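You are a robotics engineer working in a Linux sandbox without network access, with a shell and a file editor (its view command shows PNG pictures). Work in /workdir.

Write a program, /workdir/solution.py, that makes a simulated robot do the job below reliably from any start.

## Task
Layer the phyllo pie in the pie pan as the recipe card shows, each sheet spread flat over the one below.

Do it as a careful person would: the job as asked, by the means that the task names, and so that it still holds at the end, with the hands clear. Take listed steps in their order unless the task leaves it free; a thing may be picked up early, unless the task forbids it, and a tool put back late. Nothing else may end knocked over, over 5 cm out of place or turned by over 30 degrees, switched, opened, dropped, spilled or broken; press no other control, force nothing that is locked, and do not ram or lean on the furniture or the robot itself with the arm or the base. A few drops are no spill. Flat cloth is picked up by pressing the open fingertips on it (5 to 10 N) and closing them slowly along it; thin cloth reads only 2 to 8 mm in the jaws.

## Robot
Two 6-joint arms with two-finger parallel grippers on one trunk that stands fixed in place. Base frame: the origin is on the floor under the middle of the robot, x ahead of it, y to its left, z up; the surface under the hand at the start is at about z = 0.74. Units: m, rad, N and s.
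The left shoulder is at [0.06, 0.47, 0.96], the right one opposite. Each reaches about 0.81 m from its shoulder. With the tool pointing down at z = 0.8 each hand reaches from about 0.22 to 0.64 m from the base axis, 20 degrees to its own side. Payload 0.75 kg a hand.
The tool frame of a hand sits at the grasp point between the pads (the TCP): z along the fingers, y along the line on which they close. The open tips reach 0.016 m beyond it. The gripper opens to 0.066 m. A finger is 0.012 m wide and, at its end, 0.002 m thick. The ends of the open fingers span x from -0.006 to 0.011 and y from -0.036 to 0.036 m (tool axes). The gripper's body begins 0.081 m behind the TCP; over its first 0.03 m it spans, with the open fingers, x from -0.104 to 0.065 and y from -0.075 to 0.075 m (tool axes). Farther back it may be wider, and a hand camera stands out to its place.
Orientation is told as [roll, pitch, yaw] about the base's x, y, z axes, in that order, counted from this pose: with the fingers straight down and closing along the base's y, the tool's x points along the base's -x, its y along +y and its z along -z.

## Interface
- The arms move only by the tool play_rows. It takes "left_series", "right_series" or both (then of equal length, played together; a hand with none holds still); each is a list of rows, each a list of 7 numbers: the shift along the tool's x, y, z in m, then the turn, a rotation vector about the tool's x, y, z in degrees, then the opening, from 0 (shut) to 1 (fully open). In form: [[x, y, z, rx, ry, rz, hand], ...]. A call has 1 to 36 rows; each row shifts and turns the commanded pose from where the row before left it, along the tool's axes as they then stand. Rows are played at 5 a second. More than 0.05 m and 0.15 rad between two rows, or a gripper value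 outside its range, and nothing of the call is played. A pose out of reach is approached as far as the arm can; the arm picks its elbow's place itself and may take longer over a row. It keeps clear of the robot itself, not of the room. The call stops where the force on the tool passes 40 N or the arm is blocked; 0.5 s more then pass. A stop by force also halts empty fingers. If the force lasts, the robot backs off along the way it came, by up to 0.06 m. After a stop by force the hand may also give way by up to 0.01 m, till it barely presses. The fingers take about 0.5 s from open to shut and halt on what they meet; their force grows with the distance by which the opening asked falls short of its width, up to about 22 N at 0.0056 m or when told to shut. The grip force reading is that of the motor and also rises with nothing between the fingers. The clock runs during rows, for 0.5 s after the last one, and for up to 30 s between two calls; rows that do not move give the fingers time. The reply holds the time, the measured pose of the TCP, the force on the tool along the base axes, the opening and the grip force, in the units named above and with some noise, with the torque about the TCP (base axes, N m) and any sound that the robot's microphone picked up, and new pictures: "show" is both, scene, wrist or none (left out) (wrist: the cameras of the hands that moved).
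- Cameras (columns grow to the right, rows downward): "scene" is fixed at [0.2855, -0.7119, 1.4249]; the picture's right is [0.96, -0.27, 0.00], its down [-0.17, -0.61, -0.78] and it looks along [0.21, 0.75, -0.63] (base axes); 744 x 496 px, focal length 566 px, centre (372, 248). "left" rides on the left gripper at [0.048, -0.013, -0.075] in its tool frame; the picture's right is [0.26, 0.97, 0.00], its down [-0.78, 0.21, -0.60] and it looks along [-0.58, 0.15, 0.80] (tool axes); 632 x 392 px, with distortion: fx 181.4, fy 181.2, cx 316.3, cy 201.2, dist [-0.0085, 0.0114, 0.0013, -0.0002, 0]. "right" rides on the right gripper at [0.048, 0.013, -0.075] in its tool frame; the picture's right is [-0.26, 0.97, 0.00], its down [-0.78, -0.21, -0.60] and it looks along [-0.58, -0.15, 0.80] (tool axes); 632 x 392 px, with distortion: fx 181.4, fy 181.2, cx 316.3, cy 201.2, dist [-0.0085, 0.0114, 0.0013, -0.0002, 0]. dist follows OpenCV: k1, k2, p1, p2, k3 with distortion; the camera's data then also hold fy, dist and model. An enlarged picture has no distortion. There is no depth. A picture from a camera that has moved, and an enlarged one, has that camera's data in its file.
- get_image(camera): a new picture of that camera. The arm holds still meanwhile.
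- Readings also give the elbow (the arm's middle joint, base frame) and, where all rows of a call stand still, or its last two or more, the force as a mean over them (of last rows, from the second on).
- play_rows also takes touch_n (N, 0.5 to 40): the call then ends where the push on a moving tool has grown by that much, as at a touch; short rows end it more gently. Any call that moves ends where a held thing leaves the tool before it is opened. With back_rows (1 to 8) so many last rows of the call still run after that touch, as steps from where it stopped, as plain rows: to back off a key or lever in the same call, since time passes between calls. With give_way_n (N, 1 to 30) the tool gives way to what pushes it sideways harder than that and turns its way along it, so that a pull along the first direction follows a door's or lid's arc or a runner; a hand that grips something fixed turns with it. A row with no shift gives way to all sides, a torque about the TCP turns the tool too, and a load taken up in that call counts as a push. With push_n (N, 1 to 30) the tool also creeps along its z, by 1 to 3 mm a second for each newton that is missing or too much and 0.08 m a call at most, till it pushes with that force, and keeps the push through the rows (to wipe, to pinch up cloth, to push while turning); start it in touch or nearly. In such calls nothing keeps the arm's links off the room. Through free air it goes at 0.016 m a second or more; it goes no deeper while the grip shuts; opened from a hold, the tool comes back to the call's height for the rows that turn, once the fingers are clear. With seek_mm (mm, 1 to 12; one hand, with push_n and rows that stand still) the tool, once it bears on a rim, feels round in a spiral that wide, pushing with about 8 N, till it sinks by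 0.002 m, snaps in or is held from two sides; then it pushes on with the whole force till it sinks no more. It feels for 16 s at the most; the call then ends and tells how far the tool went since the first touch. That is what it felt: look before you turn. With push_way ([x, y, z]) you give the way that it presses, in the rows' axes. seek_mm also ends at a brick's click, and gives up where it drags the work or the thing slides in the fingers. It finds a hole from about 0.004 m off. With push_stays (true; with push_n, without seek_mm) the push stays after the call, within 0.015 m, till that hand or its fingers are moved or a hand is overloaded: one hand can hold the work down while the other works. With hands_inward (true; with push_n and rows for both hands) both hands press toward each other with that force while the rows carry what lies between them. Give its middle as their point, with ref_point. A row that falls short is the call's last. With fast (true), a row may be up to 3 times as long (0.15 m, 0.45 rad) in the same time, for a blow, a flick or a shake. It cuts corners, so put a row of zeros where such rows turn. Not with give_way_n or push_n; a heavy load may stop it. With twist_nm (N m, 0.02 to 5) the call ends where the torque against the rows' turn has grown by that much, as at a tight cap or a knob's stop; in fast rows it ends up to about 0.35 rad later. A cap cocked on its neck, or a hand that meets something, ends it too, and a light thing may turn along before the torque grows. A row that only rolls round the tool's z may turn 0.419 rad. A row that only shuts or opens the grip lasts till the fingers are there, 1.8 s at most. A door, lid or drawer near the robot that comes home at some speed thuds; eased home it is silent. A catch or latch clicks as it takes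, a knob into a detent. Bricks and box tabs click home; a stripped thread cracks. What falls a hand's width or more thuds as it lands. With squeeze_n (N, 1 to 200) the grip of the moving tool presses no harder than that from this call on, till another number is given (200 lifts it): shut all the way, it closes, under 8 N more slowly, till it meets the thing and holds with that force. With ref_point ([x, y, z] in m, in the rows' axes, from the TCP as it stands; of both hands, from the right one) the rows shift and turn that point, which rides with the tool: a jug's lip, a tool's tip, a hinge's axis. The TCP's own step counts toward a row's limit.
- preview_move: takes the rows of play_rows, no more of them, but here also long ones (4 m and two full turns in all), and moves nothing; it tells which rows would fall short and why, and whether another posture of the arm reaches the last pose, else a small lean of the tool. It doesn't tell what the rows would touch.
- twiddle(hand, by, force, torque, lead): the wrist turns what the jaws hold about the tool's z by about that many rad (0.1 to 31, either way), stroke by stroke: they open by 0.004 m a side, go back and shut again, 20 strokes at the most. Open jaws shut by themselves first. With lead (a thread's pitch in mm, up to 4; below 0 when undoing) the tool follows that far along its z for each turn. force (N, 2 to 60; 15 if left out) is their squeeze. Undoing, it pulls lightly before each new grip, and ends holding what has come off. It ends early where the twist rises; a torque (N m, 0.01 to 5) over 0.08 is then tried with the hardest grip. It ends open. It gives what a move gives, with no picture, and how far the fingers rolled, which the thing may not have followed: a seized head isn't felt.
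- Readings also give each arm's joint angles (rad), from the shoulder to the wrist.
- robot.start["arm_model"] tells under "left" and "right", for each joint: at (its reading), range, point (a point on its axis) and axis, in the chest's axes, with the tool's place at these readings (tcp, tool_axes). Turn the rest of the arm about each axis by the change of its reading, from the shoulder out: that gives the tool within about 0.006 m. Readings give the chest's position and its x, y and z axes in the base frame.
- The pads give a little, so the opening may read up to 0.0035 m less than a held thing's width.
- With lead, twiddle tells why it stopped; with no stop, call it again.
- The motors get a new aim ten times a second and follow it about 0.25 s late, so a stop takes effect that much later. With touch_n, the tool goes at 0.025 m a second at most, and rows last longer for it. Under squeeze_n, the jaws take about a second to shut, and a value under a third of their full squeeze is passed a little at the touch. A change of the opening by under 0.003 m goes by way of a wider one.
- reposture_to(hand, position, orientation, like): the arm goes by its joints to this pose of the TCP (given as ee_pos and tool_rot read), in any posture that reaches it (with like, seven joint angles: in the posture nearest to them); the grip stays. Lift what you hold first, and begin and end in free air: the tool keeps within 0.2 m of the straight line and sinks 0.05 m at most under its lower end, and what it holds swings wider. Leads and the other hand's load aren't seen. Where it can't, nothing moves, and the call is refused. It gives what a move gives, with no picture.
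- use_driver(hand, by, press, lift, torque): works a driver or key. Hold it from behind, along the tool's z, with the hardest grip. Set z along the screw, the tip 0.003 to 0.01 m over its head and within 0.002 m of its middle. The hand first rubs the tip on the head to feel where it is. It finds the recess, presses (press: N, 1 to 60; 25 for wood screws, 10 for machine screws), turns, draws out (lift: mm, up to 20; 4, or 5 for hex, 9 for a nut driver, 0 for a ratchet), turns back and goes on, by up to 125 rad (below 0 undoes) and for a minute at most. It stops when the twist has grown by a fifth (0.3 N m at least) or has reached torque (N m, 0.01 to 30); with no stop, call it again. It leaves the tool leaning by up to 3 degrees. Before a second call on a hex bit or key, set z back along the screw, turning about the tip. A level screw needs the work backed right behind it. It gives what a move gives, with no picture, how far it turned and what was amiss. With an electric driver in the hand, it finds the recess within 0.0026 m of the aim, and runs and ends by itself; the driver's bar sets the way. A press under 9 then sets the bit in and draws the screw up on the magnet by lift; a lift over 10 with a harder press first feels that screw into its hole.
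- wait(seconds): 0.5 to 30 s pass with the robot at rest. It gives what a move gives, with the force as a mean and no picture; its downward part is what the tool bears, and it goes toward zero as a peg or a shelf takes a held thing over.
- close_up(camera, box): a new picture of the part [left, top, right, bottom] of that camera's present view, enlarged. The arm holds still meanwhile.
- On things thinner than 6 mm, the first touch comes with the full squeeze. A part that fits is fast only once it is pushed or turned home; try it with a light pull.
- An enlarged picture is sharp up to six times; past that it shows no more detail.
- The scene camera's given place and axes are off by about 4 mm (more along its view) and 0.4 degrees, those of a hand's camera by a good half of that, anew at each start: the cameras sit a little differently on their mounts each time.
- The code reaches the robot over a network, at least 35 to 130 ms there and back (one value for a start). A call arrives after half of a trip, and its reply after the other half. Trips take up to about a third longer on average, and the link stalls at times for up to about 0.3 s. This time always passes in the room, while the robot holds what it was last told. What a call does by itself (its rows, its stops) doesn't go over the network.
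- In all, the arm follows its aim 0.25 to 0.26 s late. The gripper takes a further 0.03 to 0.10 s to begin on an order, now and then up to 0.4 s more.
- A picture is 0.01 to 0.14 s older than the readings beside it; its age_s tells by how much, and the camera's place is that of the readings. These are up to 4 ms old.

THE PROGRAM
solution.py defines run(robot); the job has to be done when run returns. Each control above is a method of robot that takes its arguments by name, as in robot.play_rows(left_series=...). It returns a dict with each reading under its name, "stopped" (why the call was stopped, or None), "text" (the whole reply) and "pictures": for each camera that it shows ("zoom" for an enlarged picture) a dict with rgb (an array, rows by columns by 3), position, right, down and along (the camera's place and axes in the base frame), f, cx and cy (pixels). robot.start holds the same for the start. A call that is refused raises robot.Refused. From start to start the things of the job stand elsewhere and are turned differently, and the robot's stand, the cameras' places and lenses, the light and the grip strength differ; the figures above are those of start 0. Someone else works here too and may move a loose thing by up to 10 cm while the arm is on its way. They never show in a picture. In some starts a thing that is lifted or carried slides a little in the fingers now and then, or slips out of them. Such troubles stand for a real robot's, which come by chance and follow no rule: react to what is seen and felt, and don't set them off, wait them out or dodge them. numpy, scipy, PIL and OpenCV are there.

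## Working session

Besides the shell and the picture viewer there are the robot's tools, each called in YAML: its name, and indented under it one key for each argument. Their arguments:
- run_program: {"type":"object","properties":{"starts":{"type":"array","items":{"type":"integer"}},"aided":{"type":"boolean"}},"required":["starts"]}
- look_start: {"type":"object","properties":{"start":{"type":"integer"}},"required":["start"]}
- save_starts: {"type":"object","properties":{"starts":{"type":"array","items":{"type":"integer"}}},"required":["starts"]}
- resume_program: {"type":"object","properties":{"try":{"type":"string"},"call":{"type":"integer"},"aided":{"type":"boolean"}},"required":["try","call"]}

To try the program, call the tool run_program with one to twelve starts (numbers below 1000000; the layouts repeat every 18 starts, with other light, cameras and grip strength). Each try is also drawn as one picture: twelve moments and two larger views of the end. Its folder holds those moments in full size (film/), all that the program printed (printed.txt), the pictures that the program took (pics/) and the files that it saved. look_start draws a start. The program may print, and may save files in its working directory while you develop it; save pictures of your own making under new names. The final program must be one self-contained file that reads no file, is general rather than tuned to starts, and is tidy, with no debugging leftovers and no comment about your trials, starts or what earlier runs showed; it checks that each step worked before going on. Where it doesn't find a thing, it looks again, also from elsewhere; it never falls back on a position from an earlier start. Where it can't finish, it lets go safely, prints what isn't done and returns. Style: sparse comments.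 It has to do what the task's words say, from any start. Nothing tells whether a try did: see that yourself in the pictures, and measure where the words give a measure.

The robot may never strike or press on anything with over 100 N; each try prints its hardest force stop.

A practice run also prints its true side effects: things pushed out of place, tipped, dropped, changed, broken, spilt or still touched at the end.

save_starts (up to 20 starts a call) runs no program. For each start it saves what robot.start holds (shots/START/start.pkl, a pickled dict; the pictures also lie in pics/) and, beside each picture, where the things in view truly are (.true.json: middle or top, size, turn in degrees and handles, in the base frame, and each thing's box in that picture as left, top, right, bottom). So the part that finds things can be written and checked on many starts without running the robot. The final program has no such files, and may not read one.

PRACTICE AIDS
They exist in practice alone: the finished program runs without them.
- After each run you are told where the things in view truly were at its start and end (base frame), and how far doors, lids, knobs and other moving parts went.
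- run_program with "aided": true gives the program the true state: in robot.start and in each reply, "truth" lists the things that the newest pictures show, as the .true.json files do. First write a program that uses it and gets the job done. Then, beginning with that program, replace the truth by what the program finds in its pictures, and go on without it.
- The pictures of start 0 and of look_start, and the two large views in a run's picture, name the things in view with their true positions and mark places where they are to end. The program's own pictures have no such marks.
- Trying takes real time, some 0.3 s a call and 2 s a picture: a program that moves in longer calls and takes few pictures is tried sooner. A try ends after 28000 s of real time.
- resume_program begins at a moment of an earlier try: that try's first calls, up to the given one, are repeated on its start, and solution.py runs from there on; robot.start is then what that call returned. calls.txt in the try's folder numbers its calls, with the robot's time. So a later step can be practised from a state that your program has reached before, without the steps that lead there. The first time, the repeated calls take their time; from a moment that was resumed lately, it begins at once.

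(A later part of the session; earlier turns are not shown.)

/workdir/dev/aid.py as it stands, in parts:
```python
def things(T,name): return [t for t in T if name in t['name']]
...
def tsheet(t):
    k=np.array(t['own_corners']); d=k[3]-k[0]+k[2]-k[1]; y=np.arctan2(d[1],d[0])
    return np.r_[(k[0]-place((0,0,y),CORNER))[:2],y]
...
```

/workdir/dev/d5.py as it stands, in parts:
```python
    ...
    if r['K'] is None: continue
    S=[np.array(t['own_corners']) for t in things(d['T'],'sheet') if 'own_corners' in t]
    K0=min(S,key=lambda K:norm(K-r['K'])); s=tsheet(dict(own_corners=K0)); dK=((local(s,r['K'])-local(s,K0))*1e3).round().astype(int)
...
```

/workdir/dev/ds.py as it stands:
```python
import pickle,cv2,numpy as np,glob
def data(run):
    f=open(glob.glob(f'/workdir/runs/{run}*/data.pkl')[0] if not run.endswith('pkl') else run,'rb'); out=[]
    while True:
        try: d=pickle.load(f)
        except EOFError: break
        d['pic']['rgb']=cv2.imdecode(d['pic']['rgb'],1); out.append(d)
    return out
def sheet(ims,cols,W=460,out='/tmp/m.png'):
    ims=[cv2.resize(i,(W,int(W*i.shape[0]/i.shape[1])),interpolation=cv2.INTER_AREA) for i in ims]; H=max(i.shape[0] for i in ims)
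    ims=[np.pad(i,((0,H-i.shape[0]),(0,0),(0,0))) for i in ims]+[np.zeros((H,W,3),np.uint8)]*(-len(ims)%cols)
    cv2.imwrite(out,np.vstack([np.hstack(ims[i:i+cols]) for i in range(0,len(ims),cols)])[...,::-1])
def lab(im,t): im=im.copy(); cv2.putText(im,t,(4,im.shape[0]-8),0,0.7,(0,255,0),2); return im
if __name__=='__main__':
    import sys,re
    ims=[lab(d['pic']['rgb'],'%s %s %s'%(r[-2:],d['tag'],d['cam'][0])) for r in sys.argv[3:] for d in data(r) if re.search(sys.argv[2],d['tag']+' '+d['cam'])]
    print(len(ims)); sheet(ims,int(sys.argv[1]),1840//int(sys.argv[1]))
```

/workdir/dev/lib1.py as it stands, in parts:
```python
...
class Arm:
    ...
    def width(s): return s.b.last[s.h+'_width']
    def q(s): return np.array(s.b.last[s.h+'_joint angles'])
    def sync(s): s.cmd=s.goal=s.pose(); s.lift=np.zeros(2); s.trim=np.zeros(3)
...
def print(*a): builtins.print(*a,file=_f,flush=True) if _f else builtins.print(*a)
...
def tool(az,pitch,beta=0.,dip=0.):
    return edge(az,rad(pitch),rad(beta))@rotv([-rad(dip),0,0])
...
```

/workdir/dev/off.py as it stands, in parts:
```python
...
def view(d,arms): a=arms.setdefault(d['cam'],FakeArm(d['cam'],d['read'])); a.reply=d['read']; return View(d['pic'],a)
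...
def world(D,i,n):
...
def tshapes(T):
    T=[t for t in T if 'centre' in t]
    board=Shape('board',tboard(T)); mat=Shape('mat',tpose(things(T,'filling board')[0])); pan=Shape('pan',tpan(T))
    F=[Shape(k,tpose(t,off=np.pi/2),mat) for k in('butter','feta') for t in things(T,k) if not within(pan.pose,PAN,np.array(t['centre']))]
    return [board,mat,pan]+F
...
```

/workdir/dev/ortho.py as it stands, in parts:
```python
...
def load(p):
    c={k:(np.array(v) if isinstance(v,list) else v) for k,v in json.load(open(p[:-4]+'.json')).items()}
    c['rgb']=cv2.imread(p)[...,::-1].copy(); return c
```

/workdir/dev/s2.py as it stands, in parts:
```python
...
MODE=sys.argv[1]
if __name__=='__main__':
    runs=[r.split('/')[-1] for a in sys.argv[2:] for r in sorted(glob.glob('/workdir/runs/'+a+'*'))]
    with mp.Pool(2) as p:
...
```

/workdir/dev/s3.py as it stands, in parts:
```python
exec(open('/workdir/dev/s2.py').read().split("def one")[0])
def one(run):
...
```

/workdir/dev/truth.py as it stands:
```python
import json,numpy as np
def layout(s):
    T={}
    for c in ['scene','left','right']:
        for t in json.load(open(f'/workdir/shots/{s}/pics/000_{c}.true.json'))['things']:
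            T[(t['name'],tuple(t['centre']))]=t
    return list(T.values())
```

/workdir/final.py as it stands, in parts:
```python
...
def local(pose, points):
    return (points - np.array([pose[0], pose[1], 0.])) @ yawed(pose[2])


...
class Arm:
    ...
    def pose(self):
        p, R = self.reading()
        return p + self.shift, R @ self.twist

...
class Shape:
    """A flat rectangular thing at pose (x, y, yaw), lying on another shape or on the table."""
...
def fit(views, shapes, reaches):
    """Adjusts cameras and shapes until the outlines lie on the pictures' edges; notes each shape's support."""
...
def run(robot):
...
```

```bash
cd /workdir; cat > dev/t22.py <<'E'
exec(open('/workdir/dev/s2.py').read().split("def one")[0])
def one(run):
    D=data(run); n=int(run.split('start')[1]); arms={}; out=[]
    for i,d in enumerate(D):
        if d['cam']=='scene' or not('close' in d['tag'] or 'survey' in d['tag']): continue
        T=world(D,i,n); best=None
        for w in ((0,0,0),(.07,0,0),(-.07,0,0),(0,.07,0),(0,-.07,0)):
            v=view(d,arms); S=tshapes(T); sh=[t for t in things(d['truth'],'sheet') if 'own_corners' in t and t['centre'][2]>0.765 and t['centre'][1]<S[2].pose[1]-0.15]
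            if sh: S.append(Shape('sheet',tsheet(max(sh,key=lambda t:local(S[0].pose,np.array(t['centre']))[1])),S[0]))
            v.fix[:3]=v.tool@np.array(w); v.doubt=np.repeat([.08,.02],3)
            for s in S: s.doubt=s.doubt*1e-4
            fit([v],S,(25,12,6,3)); q=np.sort(v.supports)[::-1]
            if best is None or q[:3].sum()>best[0]+0.02: best=(q[:3].sum(),v)
            if q[:3].sum()>2.1: break
        q,v=best; out.append((n,d['tag'],d['cam'],d['n'],q,v.tool.T@v.fix[:3],v.tool.T@v.fix[3:],v.pivot,v.tool,v.arm.width,d['read'][d['cam']+'_joint angles']))
    return out
if __name__=='__main__':
    import pickle
    runs=[r.split('/')[-1] for a in sys.argv[1:] for r in sorted(glob.glob('/workdir/runs/'+a+'*'))]
    with mp.Pool(2) as p: R=sum(p.map(one,runs),[])
    pickle.dump(R,open('/tmp/t22.pkl','wb'))
E
export OMP_NUM_THREADS=1 OPENBLAS_NUM_THREADS=1; time python dev/t22.py 030 025_start36 025_start37 025_start38 025_start40 025_start45 025_start47; python - <<'E'
import pickle,numpy as np
np.set_printoptions(precision=1,suppress=True,linewidth=200)
R=pickle.load(open('/tmp/t22.pkl','rb'))
for kind in('close','survey'):
  G=[r for r in R if r[4]>1.9 and kind in r[1]]; print(kind,len(G),'of',sum(kind in r[1] for r in R))
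  W=np.array([r[5] for r in G]); S=np.array([r[6] for r in G])*1e3
  print('twist std',np.degrees(W.std(0)),'shift mean',S.mean(0),'std',S.std(0))
  B=np.linalg.lstsq(np.c_[W,np.ones(len(W))],S,rcond=None)[0]; print(B.T, 'res',(S-np.c_[W,np.ones(len(W))]@B).std(0))
for r in R:
    if r[0]==52 and r[2]=='left': print(r[1],r[3],'%.1f'%r[4],np.degrees(r[5]),r[6]*1e3,'base',r[8]@r[6]*1e3,'w%.0f'%(r[9]*1e3),np.degrees(r[10]).round())
E
```

```text
close 161 of 334
twist std [1.6 1.5 2.6] shift mean [0.9 0.9 0.1] std [6.5 5.1 5.7]
[[-39.9  -1.7  57.8  -0.2]
 [ -3.4   5.2   6.1   0.8]
 [-58.1  40.   -2.9  -0.6]] res [5.7 5.  5.4]
survey 454 of 454
twist std [1.5 1.8 2.1] shift mean [ 1.9 -3.3 -1.1] std [5.3 5.3 4.1]
[[ 20.4  40.   11.8   2.8]
 [ -9.1  61.7 -16.1  -3.1]
 [  4.3  48.5  -8.3  -0.7]] res [5.  4.9 3.8]
01survey 5 2.7 [-1.3 -5.8 -2.7] [ -1.1 -12.9  -7.2] base [ -3.3 -12.6   7. ] w0 [ 60.  -9.   0.  65. -15. 113.  43.]
02close 8 2.6 [-2.5 -0.4  3.6] [12.2 15.9  3. ] base [-17.1  -0.9 -10.8] w0 [ 36.   6.   0. 132.  96.  25. -13.]
03close 11 1.8 [2.8 0.3 3.5] [27.8 -8.1 -2.9] base [-21.9 -17.6   7.3] w66 [ 69.  41.   0.  78. -13.  24. 108.]
04close 13 1.7 [2.1 0.9 3.5] [30.2 -6.8 -8.6] base [-23.9 -17.9  11.9] w66 [ 67.  44.   0.  79. -14.  23. 115.]
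07survey 33 2.8 [-1.4 -5.8 -2.7] [ -0.3 -13.4  -7.2] base [ -4.2 -13.    6.8] w0 [ 60.  -9.   0.  65. -15. 113.  43.]
08survey 35 2.8 [-1.3 -5.8 -2.7] [ -1.2 -13.   -7.3] base [ -3.3 -12.7   7.1] w0 [ 60.  -9.   0.  65. -15. 113.  43.]
09close 39 2.1 [-2.1 -4.1  3.7] [ 0.5  1.3 -4.3] base [-1.1  0.8  4.3] w66 [ -8.   1.   0. 139.   0.  40.  24.]
10close 41 1.9 [-1.1 -4.3  3.4] [ 5.6 -0.7 -5.7] base [-3.7 -4.1  5.9] w66 [ -5.   8.   0. 141.  -1.  33.  34.]
12survey 47 2.7 [-1.9 -5.2 -3.1] [ -4.9 -13.7  -8.3] base [ -2.1 -13.7   9.4] w0 [ 61. -16.   0.  63. -17. 118.  35.]
13close 51 2.1 [-1.  -2.4  3.1] [-1.7  2.2 -7.4] base [0.4 2.8 7.4] w66 [ -6.   8.   0. 129.   0.  43.  25.]
14close 53 2.1 [-2.3 -3.7  4.2] [ 1.7 -6.9 -6. ] base [-0.3 -7.3  5.7] w66 [ -5.  10.   0. 138.  -5.  23.  18.]
16survey 64 2.5 [-1.7 -5.  -3. ] [ -5.9 -12.   -9. ] base [ -1.  -12.3  10.3] w0 [ 61. -16.   0.  63. -18. 118.  35.]
16survey 70 2.7 [-3.1 -5.2 -1.9] [-5.4 -7.4 -8.2] base [ 1.1 -8.   9.2] w0 [ 45. -27.   0.  90.  -8. 104.  27.]
17close 74 0.9 [-0.  -0.3  1.8] [-2.5 -0.2 -1.4] base [ 1.  -1.6  2.2] w66 [ 18.  49.   0.  60.  14.  56. -42.]
18close 76 1.8 [-0.2  1.6  4.4] [-3.9 -5.3 -3.3] base [-2.4 -5.4  4.4] w66 [ 19.  45.   0.  75.  15.  44. -41.]
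20survey 89 2.7 [-1.9 -5.4 -3.1] [ -2.6 -14.6  -9.1] base [ -4.7 -14.    9.3] w0 [ 61. -16.   0.  63. -18. 118.  36.]
20survey 95 2.7 [-3.1 -5.3 -1.9] [-4.8 -7.5 -8. ] base [ 0.4 -8.   8.9] w0 [ 45. -27.   0.  90.  -8. 104.  27.]
21survey 101 2.8 [-1.4 -5.7 -2.7] [ -1.2 -13.8  -7.8] base [ -3.6 -13.4   7.7] w0 [ 61. -10.   0.  65. -15. 113.  43.]
22close 104 2.6 [-3.  -1.1  3.3] [10.1  9.1  5.3] base [-11.3  -4.9  -7.8] w0 [ 32.   9.   0. 125.  85.  27.  -3.]
23close 107 1.7 [2.  1.9 3.6] [32.6 -8.7 -6.8] base [-27.2 -18.   10.9] w66 [ 71.  43.   0.  76. -26.  19. 123.]
24close 109 1.6 [2.6 2.  3.6] [33.6 -2.7 -9.9] base [-27.3 -19.9   9.7] w66 [ 72.  48.   0.  72. -37.  26. 144.]
26survey 120 2.8 [-2.  -5.4 -3.1] [ -2.6 -14.9  -9.7] base [ -5.  -14.2   9.7] w0 [ 61. -16.   0.  63. -18. 118.  36.]
26survey 126 2.7 [-3.1 -5.2 -1.9] [-5.5 -7.8 -8.5] base [ 0.9 -8.4  9.6] w0 [ 45. -27.   0.  90.  -8. 104.  27.]
27close 129 2.6 [-3.1 -1.   3.5] [10.5  9.5  5.3] base [-11.7  -5.1  -8. ] w0 [ 31.   8.   0. 126.  87.  27.  -4.]
28close 132 1.7 [1.8 2.1 3.4] [ 31.2 -10.1  -7.3] base [-25.5 -18.2  12.2] w66 [ 71.  43.   0.  76. -27.  19. 125.]
29close 134 1.5 [2.3 2.  3.6] [33.  -4.6 -9.5] base [-25.8 -20.6  10.5] w66 [ 72.  48.   0.  72. -37.  26. 144.]
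32survey 156 2.7 [-1.4 -5.7 -2.7] [ -1.8 -12.9  -7.5] base [ -2.8 -12.8   7.5] w0 [ 60.  -9.   0.  65. -15. 113.  43.]
32survey 162 2.5 [-1.4 -4.5 -2.5] [-8.9 -9.4 -9.7] base [  2.2 -10.5  12. ] w0 [ 61. -16.   0.  63. -18. 118.  36.]
32survey 168 2.7 [-3.  -5.4 -1.9] [-3.3 -6.9 -7.3] base [-0.6 -7.   7.9] w0 [ 45. -27.   0.  90.  -8. 104.  27.]
33survey 174 2.7 [-1.3 -5.6 -2.7] [ -2.6 -12.4  -7.3] base [ -1.8 -12.4   7.7] w0 [ 60. -10.   0.  65. -15. 113.  43.]
34close 178 2.1 [-2.9 -1.5  3.3] [-6.2 -9.9  0.5] base [  2.6 -11.4  -0.6] w66 [ 41.  10.   0. 126.  -0.  44.  21.]
35close 180 1.8 [-1.8 -3.7  3.2] [-1.9 -8.  -3. ] base [-0.  -8.3  2.9] w66 [ 37.  18.   0. 123.   3.  43.  20.]
37survey 193 2.7 [-1.5 -6.  -2.8] [  1.7 -15.4  -8. ] base [ -6.6 -14.6   6.9] w0 [ 60.  -9.   0.  64. -15. 113.  43.]
37survey 199 2.6 [-1.9 -5.2 -3. ] [ -4.  -14.5  -9.3] base [ -3.5 -14.2  10. ] w0 [ 61. -16.   0.  63. -17. 118.  36.]
37survey 205 2.7 [-3.2 -5.5 -2. ] [-2.5 -9.1 -8.6] base [-2.2 -8.9  8.9] w0 [ 45. -27.   0.  90.  -8. 104.  27.]
38close 209 1.6 [-4.1  1.5  3. ] [ 4.1 -2.1 -2.1] base [-4.9  0.6  0.8] w65 [-12.  16.   0. 118.  28.  38. -63.]
39close 211 1.4 [-3.7  1.8  3.8] [ 6.6 -2.3 -1.3] base [-7.   1.1 -0.6] w65 [-13.  22.   0. 119.  36.  36. -69.]
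41survey 224 2.7 [-1.5 -6.7 -3.1] [ 10.4 -16.5  -4.1] base [-13.9 -14.3   0.6] w0 [ 60.  -9.   0.  65. -15. 113.  43.]
41survey 230 2.5 [-1.9 -5.5 -3.6] [  1.  -16.2  -5. ] base [ -6.8 -15.1   4.1] w0 [ 61. -16.   0.  63. -18. 118.  36.]
41survey 236 2.7 [-3.4 -5.3 -2. ] [ -3.3 -10.5 -10.1] base [ -2.2 -10.4  10.6] w0 [ 45. -27.   0.  90.  -8. 104.  27.]
42survey 242 2.7 [-1.6 -5.8 -2.8] [  0.3 -16.9  -9.3] base [ -6.  -16.2   8.6] w0 [ 60. -10.   0.  65. -15. 113.  43.]
43close 245 2.5 [-5.  -2.1  2.7] [14.9 12.   6.7] base [-18.1  -4.7  -7.8] w0 [ 25.  13.   0. 120.  79.  45.  -4.]
44close 248 2.2 [0.1 2.2 3. ] [21.7 16.2 -1.9] base [-23.8   5.1 -12.1] w66 [ 62.  32.   0. 103. 127.  14. -46.]
45close 250 0.8 [-0.9 -0.4  2.4] [-22.    4.   17.7] base [ 24.7  -4.8 -13.3] w66 [ 63.  41.   0.  97. 156.  17. -70.]
47survey 256 2.2 [-1.9 -5.  -2.7] [ -5.4 -14.2 -11.3] base [ -2.8 -14.2  12.3] w0 [ 62. -16.   0.  63. -18. 118.  36.]
48close 259 2.1 [-5.2 -1.8  2.2] [14.  10.   5.3] base [-16.5  -4.2  -5.9] w0 [ 25.  13.   0. 120.  79.  45.  -4.]
49close 262 2.2 [0.1 2.5 2.8] [21.4 16.4 -1.8] base [-23.5   5.2 -12.3] w66 [ 61.  32.   0. 103. 128.  14. -47.]
50close 264 0.8 [-1.   0.6  2. ] [-2.5  8.1  9.8] base [  3.4  -3.  -12.1] w66 [ 63.  41.   0.  97. 153.  17. -67.]
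52survey 270 2.7 [-3.4 -5.3 -2. ] [-4.2 -9.9 -9.9] base [ -1.2 -10.   10.6] w0 [ 45. -27.   0.  91.  -8. 103.  27.]
53close 273 2.2 [-5.1 -1.9  2.3] [14.  10.6  5.5] base [-16.8  -4.1  -6.4] w0 [ 25.  13.   0. 120.  79.  45.  -4.]
54close 276 2.1 [0.  2.6 2.8] [21.7 16.2 -3.4] base [-24.1   6.  -11.4] w66 [ 62.  32.   0. 103. 131.  13. -49.]
56survey 282 2.7 [-4.6 -4.4 -2.1] [-2.2 -8.5 -7.6] base [-2.4 -8.2  7.9] w0 [ 34.  -8.   0.  70.  -3. 106.  13.]
57close 285 2.3 [-4.9 -2.   2.7] [14.6 11.9  5.9] base [-17.8  -4.2  -7.4] w0 [ 25.  13.   0. 120.  80.  45.  -4.]
58close 288 2.1 [-0.1  2.1  3. ] [21.7 15.8 -2.4] base [-23.9   4.8 -11.4] w66 [ 62.  32.   0. 103. 129.  13. -47.]
59close 290 0.8 [-0.9 -0.3  2.3] [-21.8   4.3  16.8] base [ 24.2  -4.1 -13.3] w66 [ 63.  41.   0.  97. 154.  18. -67.]
61survey 296 2.7 [-1.7 -5.9 -2.8] [  0.4 -16.7  -9.3] base [ -6.  -16.1   8.5] w0 [ 60.  -9.   0.  65. -15. 113.  43.]
62close 299 2.4 [-3.  -1.9  3.1] [13.2  6.4  4.6] base [-12.6  -7.5  -4.6] w0 [ 32.   7.   0. 125.  81.  27.   3.]
63close 302 1.8 [2.3 2.2 3.6] [35.8 -6.7 -5.8] base [-30.6 -18.6   8.7] w66 [ 73.  48.   0.  68. -36.  19. 134.]
64close 304 1.5 [2.6 2.  3.8] [35.3 -3.3 -6.9] base [-29.9 -18.7   7.6] w66 [ 71.  53.   0.  66. -36.  21. 138.]
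67survey 324 2.5 [-1.5 -5.9 -2.9] [  0.7 -14.6 -10.3] base [ -6.2 -13.9   9.4] w0 [ 60.  -9.   0.  65. -15. 113.  43.]
real	3m19.087s
user	6m7.259s
sys	0m0.928s
```

```bash
cd /workdir; python - <<'E'
exec(open('/workdir/dev/off.py').read())
for d in data('030_start52'):
    if d['n']>=299 and d['n']<=324: print(d['n'],d['tag'],d['cam'],np.degrees(d['read']['left_joint angles']).round(),(np.array(d['read']['left_ee_pos'])*1e3).round())
import pickle; s=pickle.load(open(glob.glob('/workdir/shots/*/start.pkl')[0],'rb')) if (glob:=__import__('glob')) else 0
m=s['arm_model']['left']; print(m)
E
```

```text
299 62close left [ 32.   7.   0. 125.  81.  27.   3.] [387. 160. 922.]
302 63close left [ 73.  48.   0.  68. -36.  19. 134.] [ 296. -167.  850.]
304 64close left [ 71.  53.   0.  66. -36.  21. 138.] [ 315. -156.  812.]
309 66drag right [ 66.  62.   0.  46.   6.  34. 105.] [ 331. -174.  794.]
311 66drag right [43. 54.  0. 45. 37. 54. 59.] [486. -53. 890.]
313 66drag right [26. 32.  0. 85. 49. 48. 41.] [508. 129. 895.]
315 66drag right [ 26.  25.   0. 125. 118.  39. -35.] [422. 167. 838.]
317 66drag right [ 28.  33.   0. 131. 132.  51. -56.] [390. 167. 800.]
319 66drag right [ 23.  28.   0. 136. 128.  52. -55.] [380. 195. 820.]
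321 66drag right [ 23.   7.   0. 136. 111.  43. -30.] [380. 196. 924.]
324 67survey left [ 60.  -9.   0.  65. -15. 113.  43.] [ 247.  236. 1243.]
{'at': [-0.68975, 0.38345, 0.0, 1.22976, -0.00157, 1.54444, -0.68574], 'range': [[-3.05433, 3.05433], [-1.81514, 1.22173], [0.0, 0.0], [0.03491, 3.10669], [-3.05433, 3.05433], [-1.8326, 2.19911], [-3.05433, 3.05433]], 'point': [[0.06, 0.47, -0.0481], [0.06, 0.47, 0.0], [0.06, 0.47, 0.0], [0.1892, 0.5766, 0.2559], [0.3433, 0.7037, 0.2474], [0.4204, 0.7673, 0.2432], [0.419, 0.7664, 0.1385]], 'axis': [[0.0, 0.0, -1.0], [-0.6364, 0.7714, 0.0], [0.0, 0.0, 0.0], [-0.6364, 0.7714, 0.0], [-0.7707, -0.6358, 0.0425], [-0.6363, 0.7714, 0.0015], [0.0134, 0.0091, 0.9999]], 'slides': [False, False, False, False, False, False, False], 'tcp': [0.4178, 0.7655, 0.0435], 'tool_axes': [[-0.9999, -0.0047, 0.0126], [-0.0048, 0.9999, -0.009], [-0.0126, -0.0091, -0.9999]]}
```

```bash
cd /workdir && wc -l src/*.py && cat src/a_core.py
```

```text
  242 src/a_core.py
  373 src/b_see.py
  165 src/c_plan.py
  256 src/d_main.py
 1036 total
"""Layers the phyllo pie: each sheet is taken by a corner and drawn into the pan."""
from collections import namedtuple
from contextlib import suppress
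from functools import partial
from itertools import permutations, product

import cv2
import numpy as np
from scipy.interpolate import PchipInterpolator
from scipy.ndimage import gaussian_filter1d, maximum_filter, maximum_filter1d, minimum_filter1d
from scipy.optimize import least_squares
from scipy.spatial.transform import Rotation

rad, norm = np.radians, np.linalg.norm
UP = np.array([0., 0., 1.])
POINT_DOWN = np.diag([-1., 1., -1.])

TABLE, RIM, PAN_FLOOR, BOARD_TOP = 0.74, 0.764, 0.744, 0.77
PAN, BOARD, SHEET = (0.29, 0.225), (0.23, 0.27), (0.242, 0.178)
SIZES = {'pan': (0.284, 0.219, RIM - TABLE), 'board': (*BOARD, 0.015), 'sheet': (*SHEET, 0.001), 'mat': (0.2, 0.2, 0.008),
         'butter': (0.034, 0.034, 0.010), 'feta': (0.078, 0.046, 0.011)}
RECIPE = ('sheet', 'butter', 'sheet', 'feta', 'sheet')

SHOULDER = {'left': np.array([0.06, 0.47, 0.96]), 'right': np.array([0.06, -0.47, 0.96])}
SIDE = {'left': 1, 'right': -1}
UPPER_ARM, FOREARM, WRIST, ELBOW_SET = 0.3059, 0.300, 0.1997, 0.197
JAW, TIP = 0.066, 0.016
STAND_FRONT, STAND_TOP = 0.172, 0.83


# ---------------------------------------------------------------- geometry

def turn(vector):
    return Rotation.from_rotvec(vector).as_matrix()


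def turn_of(R):
    return Rotation.from_matrix(R).as_rotvec()


def yawed(angle):
    return turn(angle * UP)


def unit(v):
    return v / norm(v, axis=-1, keepdims=True)


def dot(a, b):
    return (a * b).sum(-1)


def wrap(angle, period=2 * np.pi):
    return (angle + period / 2) % period - period / 2


def pointing(azimuth, pitch=0.):
    azimuth, pitch = np.broadcast_arrays(azimuth, pitch)
    return np.stack([np.cos(pitch) * np.cos(azimuth), np.cos(pitch) * np.sin(azimuth), -np.sin(pitch)], -1)


def frame(z, y):
    """Tool axes with this z, closing as nearly as possible along y."""
    y = unit(y - z * dot(y, z)[..., None])
    return np.stack([np.cross(y, z), y, z], -1)


def facing(azimuth, pitch):
    """Tool axes with the fingertips level with each other."""
    return frame(pointing(azimuth, pitch), pointing(np.asarray(azimuth) + np.pi / 2))


def place(pose, points, z=0.):
    """Points given in the frame of a thing at pose (x, y, yaw), in the base frame."""
    points = np.asarray(points, float)
    if points.shape[-1] == 2:
        points = np.concatenate([points, np.zeros_like(points[..., :1])], -1)
    return points @ yawed(pose[2]).T + [pose[0], pose[1], z]


def local(pose, points):
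    return (points - np.array([pose[0], pose[1], 0.])) @ yawed(pose[2])


def carried(pose, old, new):
    """Where a thing at pose gets to by the motion that takes old to new."""
    return np.r_[place(new, local(old, pose))[:2], pose[2] + new[2] - old[2]]


def within(pose, size, points, margin=0.):
    q = np.abs(local(pose, points))
    return (q[..., 0] < size[0] / 2 + margin) & (q[..., 1] < size[1] / 2 + margin)


def joints(side, p, R):
    """Joint angles (shoulder to wrist) and the wrist's distance from the shoulder."""
    d = p - WRIST * R[..., 2] - SHOULDER[side]
    far = norm(d, axis=-1)
    r = np.clip(far, 0.05, UPPER_ARM + FOREARM - 1e-4)
    azimuth, polar = np.arctan2(d[..., 1], d[..., 0]), np.arccos(d[..., 2] / far)
    upper = polar - np.arccos((UPPER_ARM ** 2 + r * r - FOREARM ** 2) / (2 * UPPER_ARM * r))
    fore = polar + np.arccos((FOREARM ** 2 + r * r - UPPER_ARM ** 2) / (2 * FOREARM * r))
    M = np.swapaxes(facing(azimuth, fore - np.pi / 2), -1, -2) @ R
    s, q2 = -SIDE[side], upper - ELBOW_SET
    return np.stack([s * azimuth, q2, fore - q2, s * np.arctan2(M[..., 1, 2], M[..., 0, 2]),
                     np.arccos(np.clip(M[..., 2, 2], -1, 1)), s * np.arctan2(M[..., 2, 1], -M[..., 2, 0])], -1), far


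def strain(side, p, R):
    """How far a pose lies beyond the arm's comfortable range; zero inside it."""
    q, far = joints(side, p, R)
    q = np.degrees(q)
    over = [(far - 0.592) / 0.005, (0.2 - far) / 0.01, (q[..., 1] - 66) / 3, (12 - q[..., 4]) / 4,
            (q[..., 4] - 119) / 3, (abs(q[..., 3]) - 150) / 8, (abs(q[..., 5]) - 160) / 5]
    return np.clip(over, 0, None).sum(0)


def reachable(side, p, R, limit=0.598):
    d = p - WRIST * R[:, 2] - SHOULDER[side]
    bend = np.arccos(d[2] / norm(d)) - ELBOW_SET - rad(68.5)
    limit = min(limit, (UPPER_ARM + FOREARM) * np.cos(max(bend, 0.)))
    return p - unit(d) * max(0., norm(d) - limit)


def shell(*spans):
    axes = [np.linspace(a, b, int((b - a) / 0.018) + 2) for a, b in spans]
    grid = np.stack(np.meshgrid(*axes), -1).reshape(-1, 3)
    return grid[((grid == grid.min(0)) | (grid == grid.max(0))).any(1)]


PALM = np.vstack([shell((-.02, .02), (-.075, .075), (-.1, -.071)), shell((.03, .064), (-.024, .024), (-.094, -.071)),
                  shell((-.116, -.03), (-.025, .025), (-.138, -.093)), shell((-.03, .03), (-.03, .03), (-.22, -.1))])


def hand_points(width):
    fingers = [(a * min(.006 + .33 * t, .027), b * (width / 2 + c * min(.002 + .42 * t, .026)), TIP - t)
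               for t in np.linspace(0, .085, 11) for a in (-1, 1) for b in (-1, 1) for c in (0, 1)]
    return np.vstack([PALM, fingers])


# ---------------------------------------------------------------- arms

class Arm:
    """Moves one hand through poses, making up for the sag and friction of its joints."""

    def __init__(self, robot, side):
        self.robot, self.side, self.reply = robot, side, robot.start
        self.opening = min(1., self.width / JAW)
        self.shift, self.twist, self.white = np.zeros(3), np.eye(3), None
        self.resync()

    @property
    def width(self):
        return self.reply[self.side + '_width']

    def reading(self):
        R = Rotation.from_euler('xyz', self.reply[self.side + '_tool_rot']).as_matrix() @ POINT_DOWN
        return np.array(self.reply[self.side + '_ee_pos'], float), R

    def pose(self):
        p, R = self.reading()
        return p + self.shift, R @ self.twist

    def true_goal(self):
        return self.goal[0] + self.shift, self.goal[1] @ self.twist

    def resync(self):
        self.goal = self.command = self.reading()
        self.lift, self.trim = np.zeros(2), np.zeros(3)

    def aim(self, p, R, before, lift):
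        q = joints(self.side, p, R)[0]
        shoulder, azimuth = SHOULDER[self.side], -SIDE[self.side] * q[0]
        out, axis = pointing(azimuth), pointing(azimuth - np.pi / 2)
        elbow = shoulder + UPPER_ARM * pointing(azimuth, q[1] + ELBOW_SET - np.pi / 2)
        weight = p - 0.1 * R[:, 2]
        sag = rad([3.5 * (weight - shoulder) @ out, 3.8 * (weight - elbow) @ out]).clip(1e-3)
        lift = np.clip(lift - 8 * (q - before)[1:3] / sag, 0, 1)
        for centre, angle in ((elbow, lift[1] * sag[1]), (shoulder, lift[0] * sag[0])):
            T = turn(angle * axis)
            p, R = centre + T @ (p - centre), T @ R
        return reachable(self.side, p + self.trim, R, 0.601), R, q, lift

    def rows(self, path, step, swing):
        (p, R), (pc, Rc), opening, lift = self.goal, self.command, self.opening, self.lift
        q, out = joints(self.side, p, R)[0], []
        for p1, R1, *rest in path:
            R1 = R1 @ self.twist.T
            p1 = reachable(self.side, p1 - self.shift, R1)
            opening1, change = rest[0] if rest else opening, turn_of(R.T @ R1)
            count = int(np.ceil(max(norm(p1 - p) / step, norm(change) / swing, abs(opening1 - opening) / 0.2, 1)))
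            for t in np.arange(1, count + 1) / count:
                Rg = R @ turn(change * t)
                pg = reachable(self.side, p + (p1 - p) * t, Rg)
                grip = float(np.clip(opening + (opening1 - opening) * t, 0, 1))
                pn, Rn, q, lift = self.aim(pg, Rg, q, lift)
                d, r = pn - pc, turn_of(Rc.T @ Rn)
                parts = int(np.ceil(max(norm(d) / 0.048, norm(r) / 0.145, 1e-9)))
                for _ in range(parts):
                    row = [float(x) for x in (*(Rc.T @ d / parts), *np.degrees(r / parts), grip)]
                    pc, Rc = pc + d / parts, Rc @ turn(r / parts)
                    out.append((row, (pg, Rg), (pc, Rc), lift))
            p, R, opening = p1, R1, opening1
        return out

    def play(self, rows, **options):
        self.reply = self.robot.play_rows(**{self.side + '_series': rows}, **options)

    def move(self, path, step=0.025, swing=0.11, learn=0., **options):
        """Follows (position, axes[, opening]) poses; False where the hand did not get through."""
        rows = self.rows(path, step, swing)
        for i in range(0, len(rows), 36):
            part = rows[i:i + 36]
            self.play([r[0] for r in part], **options)
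            row, self.goal, self.command, self.lift = part[-1]
            self.opening = row[6]
            miss = self.reading()[0] - self.goal[0]
            if self.reply['stopped'] or norm(miss) > 0.035 or 'out of reach' in self.reply['text']:
                self.resync()
                return False
        if learn and norm(miss) < 0.015:
            trim = self.trim - learn * miss
            self.trim = trim * min(1., 0.012 / max(norm(trim), 1e-9))
        return True

    def grip(self, opening, rows=3, **options):
        self.opening = float(opening)
        self.play([[0.] * 6 + [self.opening]] * rows, **options)

    def jump(self, p, R):
        """Goes through free air by the joints."""
        self.shift, self.twist = np.zeros(3), np.eye(3)
        p = reachable(self.side, p, R)
        like = np.insert(joints(self.side, p, R)[0], 2, 0.)
        orientation = Rotation.from_matrix(R @ POINT_DOWN).as_euler('xyz')
        self.reply = self.robot.reposture_to(hand=self.side, position=p.tolist(), orientation=orientation.tolist(),
                                             like=like.tolist())
        self.resync()
        if self.reply['stopped']:
            return False
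        self.goal = self.command = (p, R)
        return True
```

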